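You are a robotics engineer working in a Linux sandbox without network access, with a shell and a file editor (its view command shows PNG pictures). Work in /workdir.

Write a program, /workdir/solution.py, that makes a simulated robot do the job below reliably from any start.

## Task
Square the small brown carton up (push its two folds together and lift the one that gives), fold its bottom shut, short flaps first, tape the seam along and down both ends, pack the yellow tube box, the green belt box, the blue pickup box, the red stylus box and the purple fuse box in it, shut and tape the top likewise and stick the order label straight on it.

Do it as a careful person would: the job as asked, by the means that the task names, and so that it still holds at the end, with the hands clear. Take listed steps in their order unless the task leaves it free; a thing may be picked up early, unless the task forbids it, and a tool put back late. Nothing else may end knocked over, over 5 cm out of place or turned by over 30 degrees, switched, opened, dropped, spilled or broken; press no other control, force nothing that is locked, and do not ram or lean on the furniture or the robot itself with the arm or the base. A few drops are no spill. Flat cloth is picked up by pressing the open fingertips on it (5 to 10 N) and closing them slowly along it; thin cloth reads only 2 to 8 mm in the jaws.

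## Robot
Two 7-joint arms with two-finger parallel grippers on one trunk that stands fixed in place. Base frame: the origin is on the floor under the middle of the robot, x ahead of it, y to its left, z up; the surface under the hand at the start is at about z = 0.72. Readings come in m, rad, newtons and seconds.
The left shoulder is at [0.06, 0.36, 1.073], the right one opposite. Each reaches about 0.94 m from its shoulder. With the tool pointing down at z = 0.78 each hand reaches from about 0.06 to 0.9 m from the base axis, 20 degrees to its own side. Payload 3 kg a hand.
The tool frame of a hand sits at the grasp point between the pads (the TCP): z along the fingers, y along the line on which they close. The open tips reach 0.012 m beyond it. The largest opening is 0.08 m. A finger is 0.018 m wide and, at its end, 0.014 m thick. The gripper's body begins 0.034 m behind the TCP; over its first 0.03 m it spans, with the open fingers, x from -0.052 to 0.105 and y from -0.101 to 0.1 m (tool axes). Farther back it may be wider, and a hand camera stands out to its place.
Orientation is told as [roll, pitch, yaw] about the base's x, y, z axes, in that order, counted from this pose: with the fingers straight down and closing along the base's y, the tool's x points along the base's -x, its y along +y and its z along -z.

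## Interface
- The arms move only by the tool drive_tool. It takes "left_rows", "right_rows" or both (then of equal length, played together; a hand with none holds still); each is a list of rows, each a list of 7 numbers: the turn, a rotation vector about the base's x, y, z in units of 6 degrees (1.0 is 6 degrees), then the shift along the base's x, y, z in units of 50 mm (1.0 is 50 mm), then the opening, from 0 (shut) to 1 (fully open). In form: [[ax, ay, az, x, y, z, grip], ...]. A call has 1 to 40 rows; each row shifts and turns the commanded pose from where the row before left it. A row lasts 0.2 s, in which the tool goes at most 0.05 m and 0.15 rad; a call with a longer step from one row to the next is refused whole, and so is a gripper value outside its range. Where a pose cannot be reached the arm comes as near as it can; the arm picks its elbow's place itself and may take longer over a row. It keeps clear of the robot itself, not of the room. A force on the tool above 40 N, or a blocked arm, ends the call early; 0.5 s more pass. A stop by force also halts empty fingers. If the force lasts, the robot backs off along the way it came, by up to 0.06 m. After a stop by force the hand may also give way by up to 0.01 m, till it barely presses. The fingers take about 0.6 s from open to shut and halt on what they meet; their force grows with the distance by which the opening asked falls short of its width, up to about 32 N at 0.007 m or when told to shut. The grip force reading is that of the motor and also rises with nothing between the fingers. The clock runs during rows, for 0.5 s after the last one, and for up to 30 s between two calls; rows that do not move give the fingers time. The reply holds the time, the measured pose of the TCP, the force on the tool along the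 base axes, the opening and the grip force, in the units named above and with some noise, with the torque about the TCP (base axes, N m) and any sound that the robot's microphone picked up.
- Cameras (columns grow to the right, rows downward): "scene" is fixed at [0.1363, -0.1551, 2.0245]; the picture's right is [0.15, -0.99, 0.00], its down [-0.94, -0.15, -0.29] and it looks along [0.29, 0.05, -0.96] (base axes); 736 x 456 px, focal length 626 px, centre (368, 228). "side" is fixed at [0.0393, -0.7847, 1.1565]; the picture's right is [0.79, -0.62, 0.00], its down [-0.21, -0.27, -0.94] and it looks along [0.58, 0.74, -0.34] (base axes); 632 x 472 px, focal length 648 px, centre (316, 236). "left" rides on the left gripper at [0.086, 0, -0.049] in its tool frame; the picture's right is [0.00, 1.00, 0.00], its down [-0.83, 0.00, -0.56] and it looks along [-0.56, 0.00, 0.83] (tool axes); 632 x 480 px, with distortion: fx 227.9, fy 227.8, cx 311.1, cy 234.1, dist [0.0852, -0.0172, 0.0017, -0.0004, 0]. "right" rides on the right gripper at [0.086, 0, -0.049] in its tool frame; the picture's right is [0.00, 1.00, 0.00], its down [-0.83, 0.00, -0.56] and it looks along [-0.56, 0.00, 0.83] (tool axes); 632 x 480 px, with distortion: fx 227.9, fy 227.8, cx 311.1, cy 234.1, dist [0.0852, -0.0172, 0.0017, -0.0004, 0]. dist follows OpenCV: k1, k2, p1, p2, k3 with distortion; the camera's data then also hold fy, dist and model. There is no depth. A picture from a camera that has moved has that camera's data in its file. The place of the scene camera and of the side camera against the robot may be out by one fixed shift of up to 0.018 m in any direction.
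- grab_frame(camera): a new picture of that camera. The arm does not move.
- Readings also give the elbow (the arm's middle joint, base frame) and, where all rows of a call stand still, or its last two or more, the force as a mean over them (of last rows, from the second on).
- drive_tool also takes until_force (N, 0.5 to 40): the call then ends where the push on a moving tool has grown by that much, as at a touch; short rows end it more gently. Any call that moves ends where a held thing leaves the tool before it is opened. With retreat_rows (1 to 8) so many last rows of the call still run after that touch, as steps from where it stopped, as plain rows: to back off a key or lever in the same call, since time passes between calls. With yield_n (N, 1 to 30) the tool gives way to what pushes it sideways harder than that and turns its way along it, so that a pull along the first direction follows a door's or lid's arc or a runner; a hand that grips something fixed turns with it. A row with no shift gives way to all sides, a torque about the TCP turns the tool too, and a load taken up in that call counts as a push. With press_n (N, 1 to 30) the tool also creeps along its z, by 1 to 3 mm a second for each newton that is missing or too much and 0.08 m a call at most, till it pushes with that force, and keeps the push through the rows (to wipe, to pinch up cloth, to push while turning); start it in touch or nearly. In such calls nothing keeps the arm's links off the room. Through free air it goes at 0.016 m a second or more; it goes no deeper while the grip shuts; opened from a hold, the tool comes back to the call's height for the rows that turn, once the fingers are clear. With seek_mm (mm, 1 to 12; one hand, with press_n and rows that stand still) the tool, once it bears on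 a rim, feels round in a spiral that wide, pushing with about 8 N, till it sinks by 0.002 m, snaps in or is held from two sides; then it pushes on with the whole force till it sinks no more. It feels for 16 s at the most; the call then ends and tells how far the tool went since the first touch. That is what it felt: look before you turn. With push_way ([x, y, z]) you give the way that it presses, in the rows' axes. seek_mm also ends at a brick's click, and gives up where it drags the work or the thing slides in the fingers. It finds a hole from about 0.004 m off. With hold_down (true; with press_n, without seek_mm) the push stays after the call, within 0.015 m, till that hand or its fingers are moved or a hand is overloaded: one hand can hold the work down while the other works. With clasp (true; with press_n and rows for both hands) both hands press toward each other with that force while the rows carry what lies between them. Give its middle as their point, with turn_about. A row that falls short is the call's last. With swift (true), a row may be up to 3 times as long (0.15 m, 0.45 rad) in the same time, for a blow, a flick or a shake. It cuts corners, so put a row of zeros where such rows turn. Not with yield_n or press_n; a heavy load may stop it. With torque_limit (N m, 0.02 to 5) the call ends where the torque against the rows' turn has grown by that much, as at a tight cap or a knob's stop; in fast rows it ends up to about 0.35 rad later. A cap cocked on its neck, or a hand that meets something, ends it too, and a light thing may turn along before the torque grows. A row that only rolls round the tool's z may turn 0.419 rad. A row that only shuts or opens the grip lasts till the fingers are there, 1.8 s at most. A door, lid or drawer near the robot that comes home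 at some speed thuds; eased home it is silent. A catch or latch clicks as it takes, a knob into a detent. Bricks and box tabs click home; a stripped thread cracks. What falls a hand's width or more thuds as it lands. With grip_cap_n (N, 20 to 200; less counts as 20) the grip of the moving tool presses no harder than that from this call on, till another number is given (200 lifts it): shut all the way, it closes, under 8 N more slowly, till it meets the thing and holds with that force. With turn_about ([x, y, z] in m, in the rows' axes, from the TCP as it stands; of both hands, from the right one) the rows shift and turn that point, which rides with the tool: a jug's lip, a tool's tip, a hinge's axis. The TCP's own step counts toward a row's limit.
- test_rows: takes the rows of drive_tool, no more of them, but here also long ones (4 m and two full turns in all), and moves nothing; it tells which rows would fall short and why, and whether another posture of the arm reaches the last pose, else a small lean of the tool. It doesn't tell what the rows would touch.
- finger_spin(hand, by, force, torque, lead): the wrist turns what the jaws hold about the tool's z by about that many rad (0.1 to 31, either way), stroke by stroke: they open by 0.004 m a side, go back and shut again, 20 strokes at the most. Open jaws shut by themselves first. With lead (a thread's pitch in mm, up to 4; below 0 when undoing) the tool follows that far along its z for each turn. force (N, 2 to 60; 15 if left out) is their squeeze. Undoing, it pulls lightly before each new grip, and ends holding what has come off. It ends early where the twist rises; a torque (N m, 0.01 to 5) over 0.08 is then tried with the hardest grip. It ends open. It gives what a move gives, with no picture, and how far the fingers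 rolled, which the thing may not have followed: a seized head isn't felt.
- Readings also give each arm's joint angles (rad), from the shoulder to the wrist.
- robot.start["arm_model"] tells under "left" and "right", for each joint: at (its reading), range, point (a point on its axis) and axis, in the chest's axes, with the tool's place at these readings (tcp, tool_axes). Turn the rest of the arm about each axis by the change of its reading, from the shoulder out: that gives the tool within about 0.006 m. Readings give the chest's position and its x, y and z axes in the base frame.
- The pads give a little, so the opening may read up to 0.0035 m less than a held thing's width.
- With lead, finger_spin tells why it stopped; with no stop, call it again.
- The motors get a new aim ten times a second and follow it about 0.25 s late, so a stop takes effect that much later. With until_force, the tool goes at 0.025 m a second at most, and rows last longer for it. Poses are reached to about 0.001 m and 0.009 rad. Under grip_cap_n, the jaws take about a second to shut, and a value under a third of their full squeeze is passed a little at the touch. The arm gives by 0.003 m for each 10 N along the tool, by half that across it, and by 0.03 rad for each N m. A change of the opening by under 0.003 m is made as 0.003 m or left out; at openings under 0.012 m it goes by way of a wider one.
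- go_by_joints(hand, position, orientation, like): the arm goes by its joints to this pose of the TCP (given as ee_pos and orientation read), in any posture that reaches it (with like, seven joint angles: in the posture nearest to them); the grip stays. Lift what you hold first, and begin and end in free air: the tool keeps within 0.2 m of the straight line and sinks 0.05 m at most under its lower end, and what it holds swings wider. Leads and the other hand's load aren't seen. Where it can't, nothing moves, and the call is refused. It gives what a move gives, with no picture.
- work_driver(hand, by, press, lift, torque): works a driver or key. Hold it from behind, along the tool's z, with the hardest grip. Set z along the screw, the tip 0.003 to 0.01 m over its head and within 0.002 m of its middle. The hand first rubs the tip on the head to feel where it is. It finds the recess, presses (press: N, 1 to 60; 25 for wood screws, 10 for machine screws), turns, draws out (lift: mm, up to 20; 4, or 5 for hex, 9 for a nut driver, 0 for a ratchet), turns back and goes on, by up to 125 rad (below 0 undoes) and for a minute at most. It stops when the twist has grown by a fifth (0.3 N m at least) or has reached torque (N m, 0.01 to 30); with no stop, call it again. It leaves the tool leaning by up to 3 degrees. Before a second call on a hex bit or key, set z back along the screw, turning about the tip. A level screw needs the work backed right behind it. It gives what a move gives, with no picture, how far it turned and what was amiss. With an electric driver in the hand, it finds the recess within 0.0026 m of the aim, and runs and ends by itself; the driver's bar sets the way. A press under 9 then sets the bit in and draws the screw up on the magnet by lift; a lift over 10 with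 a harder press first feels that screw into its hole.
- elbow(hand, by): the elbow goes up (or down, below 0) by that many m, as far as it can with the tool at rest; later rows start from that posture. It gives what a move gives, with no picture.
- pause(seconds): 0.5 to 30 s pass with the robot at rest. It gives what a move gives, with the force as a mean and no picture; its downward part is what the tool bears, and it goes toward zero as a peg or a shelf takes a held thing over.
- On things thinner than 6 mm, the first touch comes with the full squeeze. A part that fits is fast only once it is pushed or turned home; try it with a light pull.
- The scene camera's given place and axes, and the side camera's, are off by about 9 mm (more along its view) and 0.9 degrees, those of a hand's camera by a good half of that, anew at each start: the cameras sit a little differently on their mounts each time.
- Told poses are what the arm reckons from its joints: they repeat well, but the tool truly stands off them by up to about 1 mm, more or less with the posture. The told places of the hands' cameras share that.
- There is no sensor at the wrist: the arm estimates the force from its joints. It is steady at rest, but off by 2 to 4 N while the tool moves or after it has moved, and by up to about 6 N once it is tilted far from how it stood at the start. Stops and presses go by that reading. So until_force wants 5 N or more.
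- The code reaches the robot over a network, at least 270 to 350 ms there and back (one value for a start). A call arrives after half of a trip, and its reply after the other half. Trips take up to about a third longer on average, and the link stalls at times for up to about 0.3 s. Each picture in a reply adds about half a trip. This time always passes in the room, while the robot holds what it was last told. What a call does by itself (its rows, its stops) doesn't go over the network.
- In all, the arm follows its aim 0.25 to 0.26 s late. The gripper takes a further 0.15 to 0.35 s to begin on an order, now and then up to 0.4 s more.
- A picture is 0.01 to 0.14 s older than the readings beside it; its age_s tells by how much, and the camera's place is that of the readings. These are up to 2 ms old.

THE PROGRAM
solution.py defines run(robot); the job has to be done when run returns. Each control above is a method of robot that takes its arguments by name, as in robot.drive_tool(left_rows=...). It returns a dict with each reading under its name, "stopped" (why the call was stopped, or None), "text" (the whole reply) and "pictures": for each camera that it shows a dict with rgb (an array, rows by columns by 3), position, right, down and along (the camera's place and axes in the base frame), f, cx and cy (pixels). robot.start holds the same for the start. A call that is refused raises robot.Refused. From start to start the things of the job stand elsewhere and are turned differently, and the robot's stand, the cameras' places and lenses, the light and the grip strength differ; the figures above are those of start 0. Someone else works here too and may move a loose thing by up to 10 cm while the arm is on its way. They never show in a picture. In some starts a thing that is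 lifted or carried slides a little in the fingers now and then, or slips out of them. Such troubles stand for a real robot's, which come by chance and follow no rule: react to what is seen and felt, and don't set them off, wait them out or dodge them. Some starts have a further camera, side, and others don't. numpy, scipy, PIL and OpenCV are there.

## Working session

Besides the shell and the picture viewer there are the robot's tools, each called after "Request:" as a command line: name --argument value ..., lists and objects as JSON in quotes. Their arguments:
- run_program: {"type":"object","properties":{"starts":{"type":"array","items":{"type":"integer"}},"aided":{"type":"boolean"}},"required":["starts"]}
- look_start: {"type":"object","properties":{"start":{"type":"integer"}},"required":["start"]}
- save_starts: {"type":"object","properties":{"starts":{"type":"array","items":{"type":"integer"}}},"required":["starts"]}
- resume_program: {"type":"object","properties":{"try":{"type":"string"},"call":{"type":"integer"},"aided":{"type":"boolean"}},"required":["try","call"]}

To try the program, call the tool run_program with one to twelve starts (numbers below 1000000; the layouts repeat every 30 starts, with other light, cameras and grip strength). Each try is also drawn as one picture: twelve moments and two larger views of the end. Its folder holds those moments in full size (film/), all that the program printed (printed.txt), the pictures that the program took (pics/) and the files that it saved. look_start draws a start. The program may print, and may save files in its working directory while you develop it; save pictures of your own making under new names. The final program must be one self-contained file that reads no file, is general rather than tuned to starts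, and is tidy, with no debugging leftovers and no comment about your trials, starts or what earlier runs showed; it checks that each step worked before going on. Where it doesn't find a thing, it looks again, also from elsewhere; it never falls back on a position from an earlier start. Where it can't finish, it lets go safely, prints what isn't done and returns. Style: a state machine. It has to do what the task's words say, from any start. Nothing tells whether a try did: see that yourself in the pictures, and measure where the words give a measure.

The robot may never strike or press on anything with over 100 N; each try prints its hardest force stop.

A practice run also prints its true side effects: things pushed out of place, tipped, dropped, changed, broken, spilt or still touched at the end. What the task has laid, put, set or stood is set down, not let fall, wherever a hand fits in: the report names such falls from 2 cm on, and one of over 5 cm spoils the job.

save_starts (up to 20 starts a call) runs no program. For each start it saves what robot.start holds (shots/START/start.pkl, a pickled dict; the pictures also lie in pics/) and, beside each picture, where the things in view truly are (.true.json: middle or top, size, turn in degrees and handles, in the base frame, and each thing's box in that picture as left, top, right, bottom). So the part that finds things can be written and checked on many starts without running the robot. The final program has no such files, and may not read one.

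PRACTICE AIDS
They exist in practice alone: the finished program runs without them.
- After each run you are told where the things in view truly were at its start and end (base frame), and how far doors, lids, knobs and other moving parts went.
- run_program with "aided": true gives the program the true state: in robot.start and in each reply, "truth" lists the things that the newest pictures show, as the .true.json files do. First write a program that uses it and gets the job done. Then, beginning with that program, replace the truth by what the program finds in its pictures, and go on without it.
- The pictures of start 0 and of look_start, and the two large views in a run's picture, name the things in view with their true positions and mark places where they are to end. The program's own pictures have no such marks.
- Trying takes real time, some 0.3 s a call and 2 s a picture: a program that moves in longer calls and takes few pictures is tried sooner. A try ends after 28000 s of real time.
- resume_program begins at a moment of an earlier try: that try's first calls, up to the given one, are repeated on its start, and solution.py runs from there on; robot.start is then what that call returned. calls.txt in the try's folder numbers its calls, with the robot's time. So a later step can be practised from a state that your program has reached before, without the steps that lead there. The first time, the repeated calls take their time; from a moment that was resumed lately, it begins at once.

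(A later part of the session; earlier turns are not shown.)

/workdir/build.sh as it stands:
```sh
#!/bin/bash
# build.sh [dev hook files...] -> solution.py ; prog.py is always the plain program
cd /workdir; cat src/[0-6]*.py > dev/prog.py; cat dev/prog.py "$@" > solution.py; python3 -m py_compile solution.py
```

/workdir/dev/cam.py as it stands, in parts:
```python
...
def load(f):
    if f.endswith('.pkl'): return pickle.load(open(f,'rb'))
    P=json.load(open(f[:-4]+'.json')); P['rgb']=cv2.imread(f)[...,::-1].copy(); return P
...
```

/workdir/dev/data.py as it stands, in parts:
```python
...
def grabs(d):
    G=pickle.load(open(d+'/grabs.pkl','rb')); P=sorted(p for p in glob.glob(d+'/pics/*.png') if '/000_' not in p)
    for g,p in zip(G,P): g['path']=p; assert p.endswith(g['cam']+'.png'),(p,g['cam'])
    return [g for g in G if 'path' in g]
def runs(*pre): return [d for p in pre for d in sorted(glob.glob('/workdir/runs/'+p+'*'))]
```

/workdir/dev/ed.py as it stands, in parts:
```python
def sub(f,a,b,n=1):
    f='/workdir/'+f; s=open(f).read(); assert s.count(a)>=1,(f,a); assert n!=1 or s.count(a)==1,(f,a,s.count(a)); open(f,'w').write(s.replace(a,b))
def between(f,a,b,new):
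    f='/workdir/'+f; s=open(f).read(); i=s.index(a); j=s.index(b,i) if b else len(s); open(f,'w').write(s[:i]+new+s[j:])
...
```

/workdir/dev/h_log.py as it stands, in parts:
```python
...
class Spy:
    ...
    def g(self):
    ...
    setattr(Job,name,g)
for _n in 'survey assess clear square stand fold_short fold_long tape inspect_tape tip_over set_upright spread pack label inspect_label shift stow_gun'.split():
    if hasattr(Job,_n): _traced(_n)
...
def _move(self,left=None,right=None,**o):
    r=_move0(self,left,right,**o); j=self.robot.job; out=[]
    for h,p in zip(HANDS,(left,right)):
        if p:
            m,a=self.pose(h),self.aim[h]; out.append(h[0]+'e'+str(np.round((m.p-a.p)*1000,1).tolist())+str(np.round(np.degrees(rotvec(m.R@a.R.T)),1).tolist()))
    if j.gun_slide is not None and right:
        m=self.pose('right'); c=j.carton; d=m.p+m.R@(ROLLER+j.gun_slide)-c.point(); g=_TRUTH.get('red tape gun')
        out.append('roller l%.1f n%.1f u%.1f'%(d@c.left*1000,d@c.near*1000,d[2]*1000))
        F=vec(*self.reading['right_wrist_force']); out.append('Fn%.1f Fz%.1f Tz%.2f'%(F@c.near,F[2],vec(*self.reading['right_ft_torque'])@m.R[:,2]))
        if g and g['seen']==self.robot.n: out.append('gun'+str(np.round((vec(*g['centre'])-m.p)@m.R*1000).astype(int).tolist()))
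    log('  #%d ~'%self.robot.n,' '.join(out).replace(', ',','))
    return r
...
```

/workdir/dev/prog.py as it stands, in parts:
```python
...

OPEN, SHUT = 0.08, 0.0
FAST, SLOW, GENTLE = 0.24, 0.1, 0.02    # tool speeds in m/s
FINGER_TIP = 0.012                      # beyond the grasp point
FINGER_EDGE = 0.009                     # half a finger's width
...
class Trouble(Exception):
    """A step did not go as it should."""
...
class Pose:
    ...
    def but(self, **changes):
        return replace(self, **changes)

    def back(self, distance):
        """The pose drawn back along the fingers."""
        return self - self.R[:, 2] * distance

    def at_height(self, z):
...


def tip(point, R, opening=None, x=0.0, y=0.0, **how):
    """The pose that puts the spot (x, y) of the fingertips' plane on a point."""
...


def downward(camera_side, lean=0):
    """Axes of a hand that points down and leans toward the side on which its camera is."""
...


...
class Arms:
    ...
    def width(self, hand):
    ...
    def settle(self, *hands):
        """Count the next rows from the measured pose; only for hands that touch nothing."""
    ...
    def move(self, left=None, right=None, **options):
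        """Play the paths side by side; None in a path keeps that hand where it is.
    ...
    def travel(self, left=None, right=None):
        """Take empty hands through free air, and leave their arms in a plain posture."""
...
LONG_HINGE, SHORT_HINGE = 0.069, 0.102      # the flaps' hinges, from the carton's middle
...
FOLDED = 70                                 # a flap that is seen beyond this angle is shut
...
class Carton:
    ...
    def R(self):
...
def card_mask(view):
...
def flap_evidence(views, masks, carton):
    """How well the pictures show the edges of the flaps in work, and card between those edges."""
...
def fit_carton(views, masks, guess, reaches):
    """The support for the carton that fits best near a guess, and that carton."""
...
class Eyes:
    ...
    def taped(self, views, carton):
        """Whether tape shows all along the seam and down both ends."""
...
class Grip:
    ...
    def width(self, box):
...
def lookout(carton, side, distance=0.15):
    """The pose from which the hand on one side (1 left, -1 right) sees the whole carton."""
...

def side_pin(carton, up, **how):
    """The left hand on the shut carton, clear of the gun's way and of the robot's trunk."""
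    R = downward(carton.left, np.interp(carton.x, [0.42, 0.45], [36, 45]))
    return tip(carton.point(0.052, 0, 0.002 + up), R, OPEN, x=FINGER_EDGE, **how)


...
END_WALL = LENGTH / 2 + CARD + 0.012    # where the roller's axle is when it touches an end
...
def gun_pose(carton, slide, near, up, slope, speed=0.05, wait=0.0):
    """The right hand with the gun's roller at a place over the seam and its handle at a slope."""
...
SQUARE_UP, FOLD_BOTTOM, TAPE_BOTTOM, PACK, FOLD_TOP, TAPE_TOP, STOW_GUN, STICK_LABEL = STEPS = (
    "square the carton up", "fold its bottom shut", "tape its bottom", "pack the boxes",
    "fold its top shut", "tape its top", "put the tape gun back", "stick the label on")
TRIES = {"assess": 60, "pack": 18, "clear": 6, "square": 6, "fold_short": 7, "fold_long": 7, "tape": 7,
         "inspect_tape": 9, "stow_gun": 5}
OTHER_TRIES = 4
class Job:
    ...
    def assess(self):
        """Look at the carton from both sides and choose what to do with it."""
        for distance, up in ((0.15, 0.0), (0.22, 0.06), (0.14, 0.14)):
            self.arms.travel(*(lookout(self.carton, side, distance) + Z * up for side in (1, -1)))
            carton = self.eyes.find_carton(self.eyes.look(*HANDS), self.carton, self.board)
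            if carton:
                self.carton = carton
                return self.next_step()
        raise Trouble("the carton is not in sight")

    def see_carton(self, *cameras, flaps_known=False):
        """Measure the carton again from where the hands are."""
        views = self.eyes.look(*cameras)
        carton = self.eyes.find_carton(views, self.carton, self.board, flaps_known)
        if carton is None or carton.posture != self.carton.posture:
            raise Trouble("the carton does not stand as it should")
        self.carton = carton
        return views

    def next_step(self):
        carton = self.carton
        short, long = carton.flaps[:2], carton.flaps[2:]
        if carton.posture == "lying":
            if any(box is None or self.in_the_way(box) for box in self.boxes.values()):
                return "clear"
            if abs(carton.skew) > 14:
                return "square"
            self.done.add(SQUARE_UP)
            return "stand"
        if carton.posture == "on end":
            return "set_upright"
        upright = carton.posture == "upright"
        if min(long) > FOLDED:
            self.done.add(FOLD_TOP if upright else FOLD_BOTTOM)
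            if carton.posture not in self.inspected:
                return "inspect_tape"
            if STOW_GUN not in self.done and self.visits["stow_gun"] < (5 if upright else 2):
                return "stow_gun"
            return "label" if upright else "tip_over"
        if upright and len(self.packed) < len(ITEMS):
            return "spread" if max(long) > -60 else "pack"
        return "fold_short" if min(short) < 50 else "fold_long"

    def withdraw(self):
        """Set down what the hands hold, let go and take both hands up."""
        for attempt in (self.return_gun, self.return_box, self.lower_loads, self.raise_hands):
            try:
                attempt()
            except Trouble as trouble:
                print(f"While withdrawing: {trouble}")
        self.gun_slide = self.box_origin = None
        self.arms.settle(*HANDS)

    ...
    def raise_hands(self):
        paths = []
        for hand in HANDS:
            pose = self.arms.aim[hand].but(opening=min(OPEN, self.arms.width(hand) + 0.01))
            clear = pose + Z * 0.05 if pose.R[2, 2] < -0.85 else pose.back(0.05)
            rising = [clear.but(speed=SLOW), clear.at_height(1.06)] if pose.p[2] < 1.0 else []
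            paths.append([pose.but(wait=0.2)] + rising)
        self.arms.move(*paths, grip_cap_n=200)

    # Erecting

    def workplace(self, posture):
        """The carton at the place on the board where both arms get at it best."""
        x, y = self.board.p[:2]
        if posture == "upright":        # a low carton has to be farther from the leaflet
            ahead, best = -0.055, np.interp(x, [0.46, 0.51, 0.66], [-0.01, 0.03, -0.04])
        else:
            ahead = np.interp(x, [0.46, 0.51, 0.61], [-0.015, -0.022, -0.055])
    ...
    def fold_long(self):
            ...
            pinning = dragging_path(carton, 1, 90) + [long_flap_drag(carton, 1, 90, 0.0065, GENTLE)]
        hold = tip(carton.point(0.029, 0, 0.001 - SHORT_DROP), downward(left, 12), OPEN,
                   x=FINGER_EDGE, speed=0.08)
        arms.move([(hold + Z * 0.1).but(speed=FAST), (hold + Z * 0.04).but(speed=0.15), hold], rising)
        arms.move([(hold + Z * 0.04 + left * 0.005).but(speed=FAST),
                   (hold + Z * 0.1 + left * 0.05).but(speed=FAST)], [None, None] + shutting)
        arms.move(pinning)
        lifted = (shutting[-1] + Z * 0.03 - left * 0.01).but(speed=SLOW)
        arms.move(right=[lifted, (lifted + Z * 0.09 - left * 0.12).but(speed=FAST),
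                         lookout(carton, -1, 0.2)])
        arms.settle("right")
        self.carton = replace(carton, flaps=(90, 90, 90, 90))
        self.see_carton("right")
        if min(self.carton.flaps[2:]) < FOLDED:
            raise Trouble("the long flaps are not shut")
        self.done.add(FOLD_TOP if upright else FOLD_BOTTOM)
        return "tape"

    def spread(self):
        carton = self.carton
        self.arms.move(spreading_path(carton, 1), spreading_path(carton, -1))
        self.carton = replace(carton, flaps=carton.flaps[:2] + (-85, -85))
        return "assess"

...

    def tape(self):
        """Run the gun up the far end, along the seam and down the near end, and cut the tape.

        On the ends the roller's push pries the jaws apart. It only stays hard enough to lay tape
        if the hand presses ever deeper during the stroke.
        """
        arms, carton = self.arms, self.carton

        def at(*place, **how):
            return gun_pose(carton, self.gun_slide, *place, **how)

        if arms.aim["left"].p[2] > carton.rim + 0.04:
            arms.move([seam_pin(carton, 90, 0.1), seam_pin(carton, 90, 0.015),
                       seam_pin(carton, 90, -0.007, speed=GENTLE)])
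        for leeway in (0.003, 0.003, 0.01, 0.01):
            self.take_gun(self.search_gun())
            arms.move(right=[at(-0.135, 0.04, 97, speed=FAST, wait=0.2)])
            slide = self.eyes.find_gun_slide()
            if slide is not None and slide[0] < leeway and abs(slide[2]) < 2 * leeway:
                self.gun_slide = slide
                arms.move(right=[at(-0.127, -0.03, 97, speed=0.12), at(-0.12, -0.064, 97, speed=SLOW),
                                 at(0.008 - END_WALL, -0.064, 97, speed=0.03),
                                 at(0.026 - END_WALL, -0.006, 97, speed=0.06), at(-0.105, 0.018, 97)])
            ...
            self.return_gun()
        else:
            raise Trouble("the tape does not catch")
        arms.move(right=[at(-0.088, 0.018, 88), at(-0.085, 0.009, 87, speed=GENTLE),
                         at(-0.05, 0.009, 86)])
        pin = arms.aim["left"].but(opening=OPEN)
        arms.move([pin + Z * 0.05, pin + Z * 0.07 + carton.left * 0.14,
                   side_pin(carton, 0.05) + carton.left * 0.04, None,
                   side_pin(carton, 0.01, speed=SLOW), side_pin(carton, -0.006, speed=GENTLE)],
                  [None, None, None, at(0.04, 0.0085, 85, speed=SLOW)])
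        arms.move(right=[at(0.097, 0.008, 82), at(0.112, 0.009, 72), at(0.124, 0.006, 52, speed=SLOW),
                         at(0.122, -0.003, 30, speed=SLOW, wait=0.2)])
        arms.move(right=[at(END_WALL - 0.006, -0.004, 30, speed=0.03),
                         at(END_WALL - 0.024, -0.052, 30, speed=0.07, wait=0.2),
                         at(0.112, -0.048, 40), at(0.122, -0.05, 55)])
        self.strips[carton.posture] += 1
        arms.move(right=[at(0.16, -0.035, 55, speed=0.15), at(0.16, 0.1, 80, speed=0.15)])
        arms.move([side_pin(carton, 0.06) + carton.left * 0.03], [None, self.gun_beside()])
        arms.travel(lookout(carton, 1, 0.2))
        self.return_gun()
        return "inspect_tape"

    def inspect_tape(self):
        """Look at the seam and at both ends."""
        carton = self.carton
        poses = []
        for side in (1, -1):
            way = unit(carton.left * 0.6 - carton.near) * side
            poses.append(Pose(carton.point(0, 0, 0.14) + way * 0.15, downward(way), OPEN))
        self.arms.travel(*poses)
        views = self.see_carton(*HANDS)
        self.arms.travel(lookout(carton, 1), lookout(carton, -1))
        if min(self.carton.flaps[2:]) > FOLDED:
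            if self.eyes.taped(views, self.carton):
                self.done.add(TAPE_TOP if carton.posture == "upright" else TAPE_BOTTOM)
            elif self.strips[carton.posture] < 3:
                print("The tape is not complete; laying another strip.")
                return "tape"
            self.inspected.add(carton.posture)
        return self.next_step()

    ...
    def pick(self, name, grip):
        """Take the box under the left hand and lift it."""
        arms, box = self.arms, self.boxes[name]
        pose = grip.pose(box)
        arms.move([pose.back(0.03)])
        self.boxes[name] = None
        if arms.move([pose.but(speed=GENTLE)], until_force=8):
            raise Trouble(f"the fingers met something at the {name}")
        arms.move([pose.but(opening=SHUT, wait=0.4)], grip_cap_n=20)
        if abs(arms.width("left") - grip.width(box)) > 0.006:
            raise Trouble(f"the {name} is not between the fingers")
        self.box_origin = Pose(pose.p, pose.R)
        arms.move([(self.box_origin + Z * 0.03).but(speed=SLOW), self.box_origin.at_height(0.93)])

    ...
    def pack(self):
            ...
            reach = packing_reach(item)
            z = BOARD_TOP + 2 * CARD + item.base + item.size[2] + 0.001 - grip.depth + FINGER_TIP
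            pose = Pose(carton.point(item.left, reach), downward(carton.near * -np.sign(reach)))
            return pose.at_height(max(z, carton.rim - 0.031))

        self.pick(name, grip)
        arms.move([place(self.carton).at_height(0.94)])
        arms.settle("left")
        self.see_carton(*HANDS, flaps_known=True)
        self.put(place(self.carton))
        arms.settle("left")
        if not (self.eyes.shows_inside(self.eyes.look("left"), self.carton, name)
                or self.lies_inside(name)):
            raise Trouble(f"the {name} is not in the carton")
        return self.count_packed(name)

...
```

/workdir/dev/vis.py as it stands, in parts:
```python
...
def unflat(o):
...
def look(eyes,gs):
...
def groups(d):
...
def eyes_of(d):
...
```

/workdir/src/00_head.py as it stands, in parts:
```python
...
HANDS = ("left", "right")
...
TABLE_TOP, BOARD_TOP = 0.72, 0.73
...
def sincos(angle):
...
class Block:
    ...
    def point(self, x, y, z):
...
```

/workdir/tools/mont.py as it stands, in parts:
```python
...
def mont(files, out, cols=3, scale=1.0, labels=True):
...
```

```bash
cd /workdir; for s in 74 88 60 78 63; do python3 tools/tt.py 076_start$s | head -12 | cut -c1-140; tail -1 runs/076_start$s/log.txt; done; cat tools/s.sh
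```

```text
076_start74 10] tape t=157 inverted 0.479 -0.059 y112.3 s2 [90 87 89 90]
   
    n-136 u41 Fz-6 T-0.21 [26,-17,15] 218 C504,.126,841  see[-0.6,-0.0,0.5] 
    n-104 u20 Fz-4 T-0.19 [29,-18,16] 218 C504,.126,841 rip  
    n-50 u15 Fz8 T-0.12 [29,-17,16] 218 C504,.126,841 rip  
    n40 u15 Fz10 T-0.09 [29,-18,16] 218 C504,.126,841 rip  
    n123 u-3 Fz-6 T0.06 [29,-17,16] 218 C504,.126,841 rip  
    n121 u-49 Fz-7 T-0.05 [32,-12,15] 248 C504,.126,841  => None
076_start74 12] tape t=237 inverted 0.481 -0.060 y113.2 s4 [89 88 92 92]
   
    n-136 u40 Fz-3 T-0.31 [27,-18,15] 218 C504,.127,841  see[-0.8,-0.0,-0.4] 
    n-106 u19 Fz-4 T-0.20 [30,-18,16] 218 C504,.128,841 rip  
END t=894 grip 23.7
076_start88 18] tape t=268 inverted 0.599 -0.020 y90.6 s2 [90 90 89 90]
   
    n-133 u42 Fz-6 T-0.08 [27,-18,13] 219 C598,.092,841  see[0.2,-0.0,-1.2] 
    n-104 u20 Fz-8 T-0.01 [29,-18,13] 219 C597,.092,841 rip  
    n-49 u13 Fz2 T0.18 [28,-19,14] 219 C597,.092,841 rip  
    n42 u14 Fz-1 T0.04 [29,-19,14] 219 C597,.093,841 rip  
    n124 u-2 Fz-6 T0.34 [30,-18,14] 219 C597,.093,841 rip  
    n122 u-48 Fz-8 T0.33 [32,-13,14] 248 C598,.093,841  => None
076_start88 20] tape t=344 inverted 0.601 -0.029 y91.6 s4 [90 88 87 85]
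   
    n-135 u42 Fz-7 T0.05 [26,-18,14] 219 C599,.098,841  see[1.1,-0.0,-0.2] 
    n-105 u19 Fz-9 T0.08 [29,-18,14] 219 C598,.098,841 rip  
END t=825 grip 22.2
076_start60 11] tape t=295 inverted 0.507 -0.115 y107.3 s2 [90 89 89 90]
   
    n-133 u41 Fz-3 T0.21 None 217 CNone  see[-0.5,-0.0,-0.3] 
    n-104 u19 Fz-4 T0.27 None 217 CNone rip   
    n-48 u14 Fz8 T0.45 None 217 CNone rip   
    n42 u14 Fz10 T0.53 None 217 CNone rip   
    n124 u-3 Fz-2 T0.49 None 217 CNone rip   
    n122 u-48 Fz-4 T0.49 None 22 CNone rip   => None
076_start60 13] tape t=379 inverted 0.529 -0.118 y113.5 s4 [87 86 88 92]
   
    n-137 u41 Fz-3 T0.19 None 217 CNone  see[0.2,0.0,-0.0] 
    n-108 u18 Fz-4 T0.23 None 217 CNone rip   
END t=926 grip 45.9
076_start78 10] tape t=154 inverted 0.479 -0.112 y112.0 s2 [90 88 89 90]
   
    n-135 u42 Fz-1 T0.06 [28,-18,15] 22 C503,.18,841  see[-0.2,0.0,0.1] 
    n-105 u20 Fz-1 T0.22 [28,-17,16] 22 C502,.18,841 rip  
    n-49 u14 Fz6 T0.11 [29,-17,16] 22 C502,.18,841 rip  
    n41 u14 Fz8 T0.15 [28,-17,16] 22 C502,.18,841 rip  
    n122 u-2 Fz0 T0.21 [28,-18,16] 22 C502,.18,841 rip  
    n122 u-47 Fz-3 T0.18 [29,-17,15] 22 C555,.184,843 rip  => None
076_start78 12] tape t=235 inverted 0.515 -0.129 y129.5 s3 [87 90 88 92]
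   TROUBLE stopped in row 15 (left hand): the force on the tool => None
076_start78 15] tape t=252 inverted 0.515 -0.129 y130.0 s3 [88 87 70 89]
   
END t=856 grip 39.7
076_start63 10] tape t=171 inverted 0.433 0.037 y118.7 s2 [90 89 89 89]
   
    n-134 u42 Fz-4 T0.23 [27,-18,14] 219 C464,.026,841  see[1.0,0.0,0.5] 
    n-104 u20 Fz-4 T0.22 [27,-18,15] 219 C464,.026,841 rip  
    n-50 u11 Fz-2 T0.28 [27,-18,15] 219 C464,.026,841  
    n41 u11 Fz4 T0.25 [27,-18,15] 219 C464,.027,841 rip, rip  
    n123 u-2 Fz-4 T0.47 [27,-18,14] 219 C464,.027,841 rip  
    n123 u-48 Fz-4 T0.25 [28,-14,14] 234 C465,.027,841 rip  => None
076_start63 27] tape t=511 upright 0.406 -0.010 y124.6 s-3 [90 90 89 90]
   
    n-136 u41 Fz-4 T0.33 [28,-17,15] 219 C449,.064,775  see[1.2,0.0,0.5] 
    n-105 u20 Fz-5 T0.20 [28,-17,16] 219 C449,.065,775 rip, snap, rip, rip  
END t=642 grip 43.8
#!/bin/bash
for d in /workdir/runs/$1*; do echo "== ${d##*/}"; grep -v '^  #' $d/log.txt | grep -v '\] assess' | cut -c1-${2:-130}; done
```

```bash
cd /workdir; cat dev/body.py | head -60; grep -h '^END' runs/0[67]*/log.txt | grep grip | awk '{print $4}' | sort -n | tr '\n' ' '; echo; grep -n 'not shut' -B6 runs/076_*/log.txt | cut -c1-230 | head -30
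```

```text
from kin import *
import itertools
def boxpts(c,h,R=np.eye(3),n=0.012):
    g=[np.linspace(-a,a,max(2,int(2*a/n)+1)) for a in h]; P=np.array(list(itertools.product(*g)))
    e=(np.abs(np.abs(P)-h)<1e-9).sum(1); return P[e>=1]@R.T+c, e[e>=1]
def cyl(c,a,r,L,n=0.012):
    a=unit(a); u=unit(np.cross(a,[0.3,0.5,0.8])); v=np.cross(a,u)
    return np.array([c+a*s+r*(u*math.cos(t)+v*math.sin(t)) for s in np.linspace(-L/2,L/2,max(2,int(L/n)+1)) for t in np.linspace(0,6.283,int(6.283*r/n)+1)])
CR=np.column_stack([-CAM_D,Y,CAM_A]); 
PARTS={'body':(V(0,0,-0.05),V(0.021,0.101,0.016),np.eye(3)),'body2':(V(0,0,-0.084),V(0.029,0.102,0.018),np.eye(3)),'grip':(V(0,0,-0.122),V(0.04,0.088,0.017),np.eye(3)),'block':(V(-0.041,0,-0.062),V(0.011,0.02,0.024),np.eye(3)),
 'cam':(CAM_P-CAM_A*0.013,V(0.012,0.014,0.012),CR),'stalk':(V(0.06,0,-0.085),V(0.04,0.005,0.005),rot(Y,-38))}
HAND={k:boxpts(*v) for k,v in PARTS.items()}
def parts(h,p,R,g,q=None,edges=False):
    o={k:(P[e>=2] if edges else P)@R.T+p for k,(P,e) in HAND.items()}
    o['fing']=np.vstack([boxpts(V(0,s*(0.04*g+0.007),-0.011),V(0.009,0.007,0.023))[0] for s in(1,-1)])@R.T+p
    o['l7']=cyl(V(0,0,-0.128),Z,0.044,0.055,0.02 if edges else 0.012)@R.T+p
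    o['l6']=cyl(V(0,0,-0.21),Z,0.046,0.11,0.03 if edges else 0.012)@R.T+p
    if q is not None:
        _,_,P,A=ARM[h].fk(q); c=P[5]+A[5]*np.dot(p-P[5],A[5])
        o['j6']=cyl(c,A[5],0.055,0.12,0.03 if edges else 0.015)
        o['l5']=cyl(c-A[4]*0.17*np.sign(np.dot(A[4],c-P[3])),A[4],0.06,0.34,0.03)
    return o
def sdbox(P,c,h,R=np.eye(3)):
    d=np.abs((P-c)@R)-h; return np.linalg.norm(np.maximum(d,0),axis=1)+np.minimum(d.max(1),0)

def world(B):
    B=V(B[0],B[1],0); I=np.eye(3)
    return {'board':(B+V(0,0,0.72),V(0.165,0.39,0.01),I),'table':(B+V(0.2,0,0.70),V(0.41,0.6,0.02),I),
      'feeder':(B+V(0.101,-0.208,0.7675),V(0.059,0.06,0.0375),I),'label':(B+V(0.063,-0.208,0.805),V(0.045,0.03,0.001),I),
      'boxesL':(B+V(0,0.33,0.75),V(0.17,0.085,0.02),I),'boxesB':(B+V(0.16,0.1,0.75),V(0.06,0.24,0.02),I),
      'gun':(B+V(0,-0.335,0.759),V(0.154,0.063,0.029),I),
      'leaflet':(B+V(0.273,0,0.852),V(0.003,0.21,0.16),rot(Y,35))}
def clear(h,p,R,g,obs,q=None,skip=()):
    o=[]
    for k,P in parts(h,p,R,g,q).items():
        for n,b in obs.items():
            if (k,n) not in skip: o.append((sdbox(P,*b).min(),k,n))
    return sorted(o)
def fmt(o,n=2): return ' '.join('%s/%s %.0f'%(k,m,d*1000) for d,k,m in o[:n])
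0.2 0.2 0.4 0.7 0.8 1.0 22.2 22.4 23.7 28.6 29.5 32.8 34.7 37.9 39.7 43.5 43.7 43.8 45.9 
runs/076_start88/log.txt-94-  #60 ~ le[0.0,0.3,0.6][-0.1,0.3,-0.2] re[0.5,0.8,2.2][0.1,-0.2,-0.0]
runs/076_start88/log.txt-95-  #61 t187 drive l[0.5308,-0.0646,0.8996]F[-1,1,12]w0.0  C[0.603,-0.131,0.841]y0t90 bbf90 bw93 fbf90 lbf90 ltf0 lw87 rbf90 rw87
runs/076_start88/log.txt-96-  #61 ~ le[0.0,-1.3,6.2][-0.6,0.0,0.1]
runs/076_start88/log.txt-97-  #62 t190 drive r[0.6021,-0.2623,1.0878]F[0,-1,0]w0.0801  C[0.603,-0.132,0.841]y0t90 bbf90 bw93 fbf90 ftf2 lbf90 ltf0 lw87 rbf90
runs/076_start88/log.txt-98-  #62 ~ re[-0.2,-0.2,-0.2][0.1,-0.2,-0.1]
runs/076_start88/log.txt-99-  see find_carton [0.69] 0s ('inverted', 'inverted', [-0.4, 0.8], [0.1, 0.2], [87, 89, 90, 50], [90, 90, 90, 90])
runs/076_start88/log.txt:100:  TROUBLE the long flaps are not shut
--
runs/076_start88/log.txt-128-  #80 ~ le[-0.3,-0.1,0.1][-0.2,-0.4,-0.1] re[-0.1,-0.6,2.0][0.2,-0.1,-0.2]
runs/076_start88/log.txt-129-  #81 t236 drive l[0.5312,-0.051,0.8995]F[-4,-2,10]w0.0  C[0.598,-0.104,0.841]y1t90 bbf52 bw93 fbf90 lbf90 ltf0 lw87 rbf90 rw87
runs/076_start88/log.txt-130-  #81 ~ le[-0.5,-2.5,6.1][-0.2,-0.3,0.0]
runs/076_start88/log.txt-131-  #82 t240 drive r[0.6035,-0.2467,1.0877]F[0,0,0]w0.0801  C[0.599,-0.104,0.841]y1t90 bbf52 bw92 fbf90 ftf2 lbf90 ltf0 lw88 rbf90
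runs/076_start88/log.txt-132-  #82 ~ re[0.0,0.5,-0.3][0.3,-0.1,-0.5]
runs/076_start88/log.txt-133-  see find_carton [0.9] 1s ('inverted', 'inverted', [-2.1, 0.6], [-0.3, -1.5], [90, 90, 56, 90], [90, 90, 52, 90])
runs/076_start88/log.txt:134:  TROUBLE the long flaps are not shut
```

```bash
cd /workdir; sed -n 60,140p dev/body.py; grep -n -i 'trunk' dev/*.py | head; python3 - <<'E'
import pickle,glob
G=pickle.load(open('runs/076_start88/grabs.pkl','rb'))
print([(i,g['n'],g['cam'],g['state']) for i,g in enumerate(G) if 55<g['n']<90])
E
ls runs/076_start88/pics | head -40 | tr '\n' ' '; cat dev/vis.py | head -50
```

```text
dev/bk.py:67:    print(name.ljust(22),' '.join(('  X%3d  '%min(999,e*1000) if e>0.004 else ' %.2fj%d '%(j.min(),j.argmin()+1))+('|' if i%3==2 else '') for i,(e,j) in enumerate(zip(E,J))),'env',np.round(D.min(0)*1000),'trunk %.2f'%TR.min())
dev/prog.py:1296:    """The left hand on the shut carton, clear of the gun's way and of the robot's trunk."""
[(15, 57, 'left', 'assess'), (16, 58, 'right', 'assess'), (17, 63, 'right', 'fold_long'), (18, 68, 'left', 'assess'), (19, 69, 'right', 'assess'), (20, 77, 'left', 'assess'), (21, 78, 'right', 'assess'), (22, 83, 'right', 'fold_long'), (23, 88, 'left', 'assess'), (24, 89, 'right', 'assess')]
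000_left.json 000_left.png 000_right.json 000_right.png 000_scene.json 000_scene.png 000_side.json 000_side.png 002_left.json 002_left.png 003_right.json 003_right.png 006_left.json 006_left.png 007_right.json 007_right.png 009_left.json 009_left.png 010_right.json 010_right.png 016_left.json 016_left.png 030_left.json 030_left.png 031_right.json 031_right.png 042_left.json 042_left.png 043_right.json 043_right.png 054_left.json 054_left.png 055_right.json 055_right.png 065_left.json 065_left.png 066_right.json 066_right.png 075_left.json 075_left.png """Replays recorded pictures through the program's Eyes."""
import sys,os,pickle,time,glob; sys.path.insert(0,'/workdir')
from dev.data import *
exec(open('/workdir/dev/prog.py').read()); exec(open('/workdir/dev/h_truth.py').read().split('class TrueEyes')[0])
def unflat(o):
    if isinstance(o,tuple) and len(o)==2 and o[0] in ('Block','Carton','Pose'): return globals()[o[0]](**{k:unflat(v) for k,v in o[1].items()})
    if isinstance(o,dict): return {k:unflat(v) for k,v in o.items()}
    return o
class Replay:
    def __init__(s): s.robot=s; s.g={}
    def grab_frame(s,camera): return {'pictures':{camera:pic(s.g[camera]['path'])}}
    def pose(s,h): return unflat(next(iter(s.g.values()))['aim'])[h]
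    def width(s,h): return s.pose(h).opening or 0.02
def look(eyes,gs):
    eyes.arms.g={g['cam']:g for g in gs}; return eyes.look(*[g['cam'] for g in gs])
def groups(d):
    out=[]
    for g in grabs(d):
        if g['cam']=='scene': continue
        if out and len(out[-1])==1 and g['n']==out[-1][0]['n']+1 and g['cam']!=out[-1][0]['cam']: out[-1].append(g)
        else: out.append([g])
    return out
def surveyed(*pre):
    for d in runs(*(pre or ('05','06','07','08'))):
        try: G=groups(d)
        except Exception: continue
        if len(G)>=3 and all(g[0]['state']=='survey' and len(g)==2 for g in G[:3]): yield d,G
def calibrated(d,G,fresh=False):
    f='/workdir/cal/'+d.split('/')[-1]+'.pkl'; e=Eyes(Replay())
    if fresh or not os.path.exists(f):
        v=look(e,G[0]); b0=e.find_board(v); v+=look(e,G[1])+look(e,G[2]); _,b,c=e.calibrate(v,b0)
        pickle.dump((e.mounts,e.casts,vars(b0),vars(b),c and vars(c)),open(f,'wb'))
    e.mounts,e.casts,b0,b,c=pickle.load(open(f,'rb'))
    return e,Block(**b0),Block(**b),c and Carton(**c)
def draw(view,g,solids,color=(0,255,255),free=True,im=None,scale=1):
    if im is None: im=cv2.resize(cv2.imread(g['path']),None,fx=scale,fy=scale,interpolation=cv2.INTER_CUBIC)
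    for p in contours(view,solids,free=free)[1]: cv2.circle(im,tuple(((p+0.5)*scale*8).astype(int).tolist()),6,color,-1,cv2.LINE_AA,3)
    return im
from tools.mont import mont

def eyes_of(d):
    S=pickle.load(open(d+'/states.pkl','rb')); e=Eyes(Replay()); e.fits=[]; vars(e).update(unflat(S[-1]['eyes'])); return e,unflat(S[-1]['board'])
```

```bash
cd /workdir; ls runs/076_start88/pics/*right.png | tr '\n' ' ' | sed 's#runs/076_start88/pics/##g' | cut -c1-300; cat tools/mont.py | head -20; sed -n 55,68p dev/bk.py | cut -c1-220
```

```text
000_right.png 003_right.png 007_right.png 010_right.png 031_right.png 043_right.png 055_right.png 066_right.png 076_right.png 083_right.png 090_right.png 101_right.png 107_right.png 114_right.png 120_right.png 123_right.png 128_right.png 147_right.png 152_right.png 157_right.png 174_right.png 179_ri
import sys, cv2, numpy as np
def mont(files, out, cols=3, scale=1.0, labels=True):
    ims=[cv2.imread(f) if isinstance(f,str) else f for f in files]
    h=max(i.shape[0] for i in ims); w=max(i.shape[1] for i in ims)
    rows=(len(ims)+cols-1)//cols
    M=np.zeros((rows*h,cols*w,3),np.uint8)
    for k,i in enumerate(ims):
        i=i.copy()
        if labels and isinstance(files[k],str): cv2.putText(i,files[k][-40:],(5,15),0,0.5,(0,255,255),1)
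        M[(k//cols)*h:(k//cols)*h+i.shape[0],(k%cols)*w:(k%cols)*w+i.shape[1]]=i
    if scale!=1: M=cv2.resize(M,None,fx=scale,fy=scale,interpolation=cv2.INTER_AREA if scale<1 else cv2.INTER_CUBIC)
    cv2.imwrite(out,M)
if __name__=='__main__':
    mont(sys.argv[4:],sys.argv[1],int(sys.argv[2]),float(sys.argv[3]))
    N=len(WW); q=np.tile(ARM[h].at,(N,1)) if q is None else q; E=np.zeros(N); J=np.full((N,7),9.); D=np.full((N,4),9.); W6=np.full(N,9.); TR=np.full(N,9.)
    for k in range(len(WW[0])):
        p=np.array([w[k][0] for w in WW]); R=np.array([w[k][1] for w in WW]); p0,R0_,_,_=bfk(h,q); a=brv(R@R0_.transpose(0,2,1))
        n=max(1,math.ceil(max(np.linalg.norm(p-p0,axis=1).max()/0.05,np.linalg.norm(a,axis=1).max()/0.15)))
        for i in range(1,n+1):
            q,e=bik(h,p0+(p-p0)*i/n,Rot.from_rotvec(a*i/n).as_matrix()@R0_,q,7)
            if k>=skip:
                E=np.maximum(E,e); J=np.minimum(J,bmarg(h,q)); S,r=spheres(h,q); D=np.minimum(D,envd(S,r,B))
                TR=np.minimum(TR,(np.hypot(S[:,5:,0],S[:,5:,1])-r[5:]).min(1))
    return q,E,J,D,TR
def table(name,res):
    q,E,J,D,TR=res
    print(name.ljust(22),' '.join(('  X%3d  '%min(999,e*1000) if e>0.004 else ' %.2fj%d '%(j.min(),j.argmin()+1))+('|' if i%3==2 else '') for i,(e,j) in enumerate(zip(E,J))),'env',np.round(D.min(0)*1000),'trunk %.2f'%TR.
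```

```bash
cd /workdir; python3 tools/mont.py v/a.png 2 0.9 runs/076_start88/pics/066_right.png runs/076_start88/pics/090_right.png; ls runs/076_start63/ runs/076_start63/film
```

```text
runs/076_start63/:
calls.txt
film
film.png
grabs.pkl
joints.txt
log.txt
pics
printed.txt
solution.py
states.pkl

runs/076_start63/film:
00_0s.png
01_33s.png
02_59s.png
03_94s.png
04_121s.png
05_158s.png
06_205s.png
07_262s.png
08_329s.png
09_411s.png
10_521s.png
11_643s.png
```

View /workdir/v/a.png

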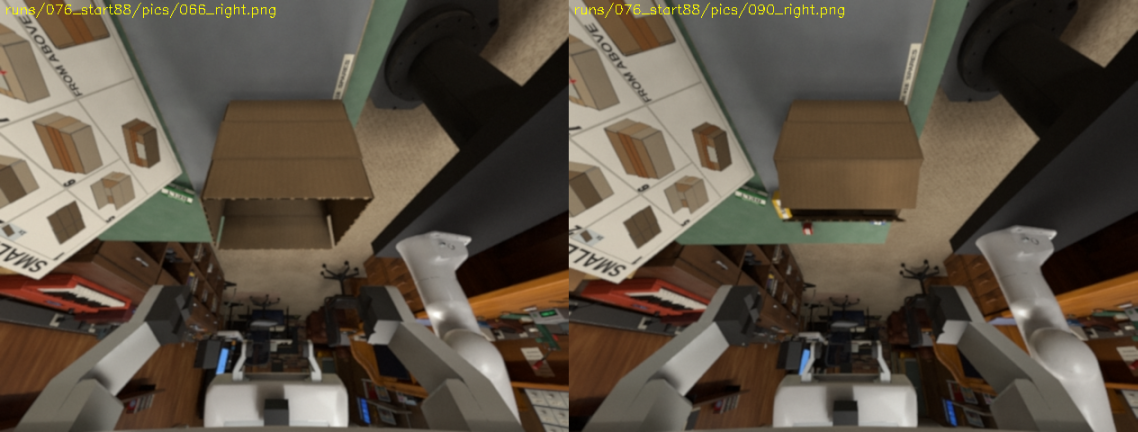

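```bash
cd /workdir; export OMP_NUM_THREADS=1; cat > dev/v_shut.py <<'E'
from vis import *
ims=[]
for d in runs('076'):
    e,b=eyes_of(d)
    for G in groups(d):
        g=G[0]
        if g['state'] in('fold_long','pin') and len(G)==1:
            v=look(e,G); c0=unflat(g['carton']); m=[card_mask(x) for x in v]
            _,c=fit_carton(v,m,c0,(30,20,12,8,5,3))
            out=[]
            for k in (2,3):
                ev={a:flap_evidence(v,m,replace(c,flaps=(*c.flaps[:k],a,*c.flaps[k+1:]))) for a in range(10,91,4)}
                a=max((a for a in ev if a<70),key=ev.get); out.append((round(ev[90]),a,round(ev[a])))
            T=[round(t['now']) for n,t in g['truth'].items() if n.endswith(('back '+('top' if c0.posture=='upright' else 'bottom')+' flap','front '+('top' if c0.posture=='upright' else 'bottom')+' flap'))]
            print(d[-6:],g['n'],c0.posture,out,T)
            if d.endswith('88') and len(ims)<2: ims.append(g['path'])
mont(ims,'/workdir/v/a.png',2,0.9)
E
cd dev; python3 v_shut.py
```

```text
rt1005 82 inverted [(25, 66, -15), (27, 42, 20)] [90, 90]
rt1005 270 upright [(28, 66, -10), (28, 42, 18)] [90, 90]
tart19 80 inverted [(26, 66, -16), (28, 42, 24)] [90, 90]
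tart60 111 inverted [(28, 62, -10), (28, 42, 23)] [0, 0]
tart60 288 upright [(30, 62, -5), (30, 38, 20)] [90, 90]
tart61 35 inverted [(40, 62, 9), (41, 42, 25)] [90, 90]
tart61 213 upright [(41, 62, 15), (40, 42, 20)] [90, 90]
tart63 57 inverted [(46, 62, 13), (46, 42, 28)] [90, 90]
tart63 188 upright [(36, 62, 2), (36, 42, 25)] [90, 90]
tart66 47 inverted [(38, 66, 1), (38, 42, 22)] [90, 90]
tart66 245 upright [(26, 62, 5), (24, 42, 21)] [90, 90]
tart72 64 inverted [(36, 66, -6), (35, 42, 21)] [90, 90]
tart72 235 upright [(26, 66, -11), (26, 42, 16)] [90, 90]
tart74 56 inverted [(27, 62, -8), (28, 42, 28)] [90, 90]
tart74 243 upright [(39, 62, 11), (37, 42, 23)] [90, 90]
tart78 53 inverted [(49, 62, 9), (48, 42, 26)] [90, 90]
tart78 267 upright [(43, 62, 10), (42, 42, 22)] [90, 90]
tart80 40 inverted [(53, 62, 13), (52, 42, 31)] [90, 90]
tart85 41 inverted [(50, 62, 13), (50, 42, 28)] [90, 90]
tart85 228 upright [(49, 62, 14), (49, 42, 26)] [90, 90]
tart85 250 upright [(47, 62, 13), (47, 38, 22)] [90, 90]
tart88 63 inverted [(7, 66, -33), (8, 50, 21)] [90, 90]
tart88 83 inverted [(11, 58, 44), (9, 38, 22)] [52, 90]
tart88 94 inverted [(17, 66, -17), (17, 54, 18)] [90, 90]
tart88 280 upright [(20, 66, -5), (18, 42, 16)] [90, 90]
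```

View /workdir/v/a.png

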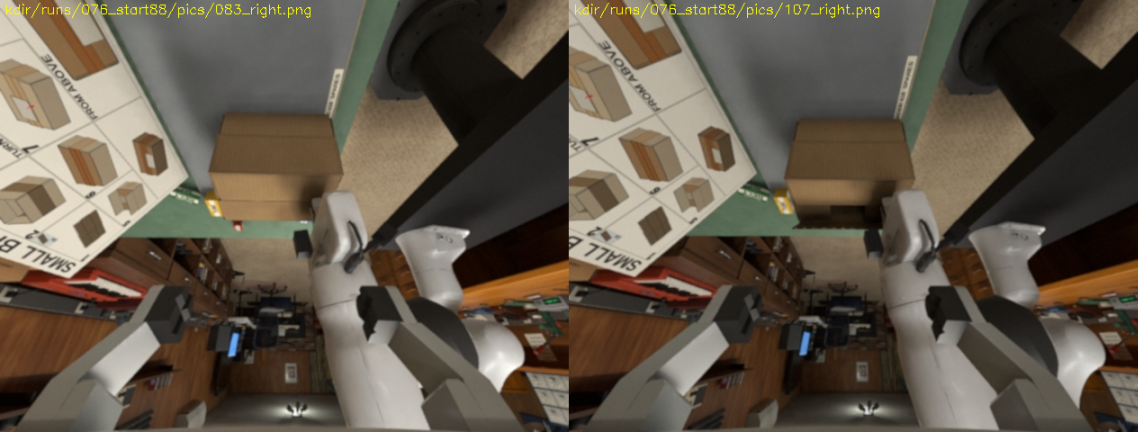

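```bash
cd /workdir; cp -r src src_076; cat > /tmp/e1.py <<'E'
exec(open('dev/ed.py').read())
sub(J,'''"fold_long": 7, "tape": 7,
         "inspect_tape": 9, "stow_gun": 5}''','''"fold_long": 7,
         "pin": 8, "inspect_flaps": 12, "tape": 9, "inspect_tape": 9, "stow_gun": 5}''')
sub(J,'''    def see_carton(self, *cameras, flaps_known=False):
        """Measure the carton again from where the hands are."""
        views = self.eyes.look(*cameras)
        carton''','''    def see_carton(self, views, flaps_known=False):
        """Measure the carton again in the middle of a step."""
        carton''')
sub(J,'''        self.carton = carton
        return views

''','''        self.carton = carton

''')
sub(J,'''        return "fold_short" if min(short) < 50 else "fold_long"
''','''        if min(long) > 40:
            return "pin"
        return "fold_short" if min(short) < 50 else "fold_long"
''')
between(J,'''        for attempt in (self.return_gun''','''    # Erecting''','''        raising = (functools.partial(self.raise_hand, hand) for hand in HANDS)
        for attempt in (self.return_gun, self.return_box, self.lower_loads, *raising):
            try:
                attempt()
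            except Trouble as trouble:
                print(f"While withdrawing: {trouble}")
        self.gun_slide = self.box_origin = None
        self.arms.settle(*HANDS)

    def lower_loads(self):
        for hand in filter(self.arms.holds, HANDS):
            low = self.arms.aim[hand].at_height(BOARD_TOP + 0.02)
            self.arms.move(**{hand: [low.but(speed=GENTLE)]}, until_force=6)

    def raise_hand(self, hand):
        pose = self.arms.aim[hand].but(opening=min(OPEN, self.arms.width(hand) + 0.01))
        clear = pose + Z * 0.05 if pose.R[2, 2] < -0.85 else pose.back(0.05)
        rising = [clear.but(speed=SLOW), clear.at_height(1.06)] if pose.p[2] < 1.0 else []
        self.arms.move(**{hand: [pose.but(wait=0.2)] + rising}, grip_cap_n=FULL_GRIP)

''')
between(J,'''        arms.move(right=[lifted, (lifted''','''    def spread(self)''','''        arms.move(right=[lifted, (lifted + Z * 0.09 - left * 0.12).but(speed=FAST)])
        self.carton = replace(carton, flaps=ALL_SHUT)
        return "inspect_flaps"

    def pin(self):
        """Hold the long flaps down again, a finger on each, after they were let go."""
        carton = self.carton
        self.arms.move(right=[lookout(carton, -1, 0.3)])
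        self.arms.move([straddling(carton, 44, 0.08), straddling(carton, 44, 0.01, speed=SLOW)]
                       + [straddling(carton, angle, speed=0.03) for angle in (44, 55, 65, 75, 85)]
                       + [straddling(carton, 90, -0.007, speed=GENTLE)])
        self.carton = replace(carton, flaps=ALL_SHUT)
        return "inspect_flaps"

    def inspect_flaps(self):
        """See from two places that the left hand holds both long flaps shut."""
        views = []
        for distance in (0.2, 0.3):
            self.arms.move(right=[lookout(self.carton, -1, distance)])
            self.arms.settle("right")
            views += self.eyes.look("right")
        self.see_carton(views)
        if min(self.carton.flaps[2:]) < FOLDED:
            raise Trouble("the long flaps are not shut")
        self.done.add(FOLD_TOP if self.carton.posture == "upright" else FOLD_BOTTOM)
        return "tape"

''')
between(J,'''    def tape(self):''','''        for leeway in''','''    def tape(self):
        """Run the gun up the far end, along the seam and down the near end, and cut the tape.

        On the near end the roller's push pries the jaws apart, so the grip sets how hard it can
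        be: hard enough to lay tape, but not to shove the carton. A weak grip gets better leverage
        from a flatter handle, and a strong one is eased.
        """
        arms, carton = self.arms, self.carton

        def at(*place, **how):
            return gun_pose(carton, self.gun_slide, *place, **how)

''')
between(J,'''                   side_pin(carton, 0.01, speed=SLOW), side''','''        arms.move([side_pin(carton, 0.06)''','''                   side_pin(carton, 0.01, speed=SLOW), side_pin(carton, -0.008, speed=GENTLE)],
                  [None, None, None, at(0.04, 0.0085, 85, speed=SLOW)])
        slope = np.interp(arms.reading["right_grasp_force"], [22, TAPING_GRIP], [14, 28])
        depth = np.interp(slope, [14, 28], [0.015, 0.021])
        arms.move(right=[at(0.097, 0.008, 82), at(0.112, 0.009, 72), at(0.124, 0.006, 52, speed=SLOW),
                         at(0.122, -0.003, 30, speed=SLOW), at(0.122, -0.003, slope, wait=0.2)])
        arms.move(right=[at(END_WALL - 0.006, -0.004, slope, speed=0.03),
                         at(END_WALL - depth, -0.052, slope, speed=0.07, wait=0.2),
                         at(0.112, -0.048, 40), at(0.122, -0.05, 55)], grip_cap_n=TAPING_GRIP)
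        self.strips[carton.posture] += 1
        arms.move(right=[at(0.16, -0.035, 55, speed=0.15), at(0.16, 0.1, 80, speed=0.15)],
                  grip_cap_n=FULL_GRIP)
''')
sub(J,'''        views = self.see_carton(*HANDS)
        self.arms.travel(lookout(carton, 1), lookout(carton, -1))
''','''        views = self.eyes.look(*HANDS)
        self.see_carton(views)
        self.arms.travel(lookout(carton, 1), lookout(carton, -1))
''')
sub(J,'self.eyes.taped(views, self.carton):','self.eyes.taped(views, replace(self.carton, flaps=ALL_SHUT)):')
sub(J,'''laying another strip.")
                return "tape"''','''laying another strip.")
                return "pin"''')
sub(J,'self.see_carton(*HANDS, flaps_known=True)','self.see_carton(self.eyes.look(*HANDS), flaps_known=True)')
sub(J,'''        views = self.see_carton(*HANDS)
        if not self.eyes.labelled''','''        views = self.eyes.look(*HANDS)
        self.see_carton(views)
        if not self.eyes.labelled''')
sub(J,'grip_cap_n=200','grip_cap_n=FULL_GRIP'); sub(J,'grip_cap_n=20)','grip_cap_n=LIGHT_GRIP)')
sub('src/00_head.py' if 'OPEN, SHUT = ' in open('src/00_head.py').read() else A,'''FINGER_TIP = 0.012''','''LIGHT_GRIP, TAPING_GRIP, FULL_GRIP = 20, 30, 200    # limits of the squeeze in newtons
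FINGER_TIP = 0.012''')
sub(T,'''is shut

''','''is shut
ALL_SHUT = (90, 90, 90, 90)

''')
sub(P,'''def side_pin(''','''def straddling(carton, angle, up=0.0, **how):
    """The left hand with a finger on each long flap while both stand at this angle."""
    s, c = sincos(angle)
    return tip(carton.point(0, 0.078, 0.045 * c + 0.002 * s + up), downward(carton.near, 10),
               2 * (LONG_HINGE - 0.045 * s + 0.002 * c), x=FINGER_EDGE, **how)


def side_pin(''')
E
python3 /tmp/e1.py; sed -i "s/shift stow_gun'/shift stow_gun pin inspect_flaps'/" dev/h_log.py; sed -i "s/out.append('Fn%.1f Fz%.1f Tz%.2f'%(F@c.near,F\[2\],vec(\*self.reading\['right_ft_torque'\])@m.R\[:,2\]))/out.append('Fn%.1f Fz%.1f Tz%.2f'%(F@c.near,F[2],vec(*self.reading['right_ft_torque'])@m.R[:,2])); G=self.reading['right_grasp_force']/; s/^    log('  #%d ~'%self.robot.n,' '.join(out).replace(', ',','))/    log('  #%d ~'%self.robot.n,' '.join(out).replace(', ',','),'G%.0f'%self.reading['right_grasp_force'])/" dev/h_log.py
python3 dev/resume.py 076_start74 10; echo "
STOP_AT=('stow_gun',None); MAX_TROUBLES=1; STEPWISE=()" > dev/h_o2.py; ./build.sh dev/h_log.py dev/h_cmp.py dev/h_o2.py dev/h_resume.py; cat dev/v_tape.py
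```

```text
/workdir/runs/076_start74 tape n 56 t 157.2
55 157.2 s drive_tool
56 157.6 s grab_frame
exec(open('/workdir/dev/vis.py').read())
def unrolled(c,lefts):
    s=np.arange(-0.19,0.1901,0.001); n=np.clip(s,-0.1035,0.1035); up=np.where(np.abs(s)>0.1035,0.1035-np.abs(s),0)+0.002
    along=azimuth(c.yaw-c.skew)
    return c.point()+n[:,None,None]*c.near+up[:,None,None]*Z+lefts[:,None]*along, s
ims=[]
for d in runs(*sys.argv[1:]):
    try: G=groups(d)
    except Exception: continue
    e,board=eyes_of(d)
    for gs in G:
        if gs[0]['state']!='inspect_tape': continue
        V=look(e,gs); c=e.find_carton(V,unflat(gs[0]["carton"]),board); c.flaps=(90,)*4; P,s=unrolled(c,np.arange(-0.06,0.0601,0.001)); cols=[]
        for v,g in zip(V,gs):
            px=v.project(P).astype(np.float32); im=cv2.remap(cv2.imread(g['path']),px,None,cv2.INTER_LINEAR); ch=(sample(v.yellow,px)+sample(v.warm,px)); ch=np.clip((ch-np.median(ch[100:220,:25]))*250+80,0,255).astype(np.uint8)
            cols.append(np.hstack([np.clip(im*1.9,0,255).astype(np.uint8)]))
        o=np.where((s<0)[:,None,None],cols[0],cols[1]).copy(); cv2.putText(o,d.split('/')[-1].replace('start','')+':'+gs[0]['path'][-12:-9],(2,160),0,0.45,(0,255,0)); ims.append(o)
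print(len(ims)); mont(ims,"/workdir/v/a.png",8,1.7)
```

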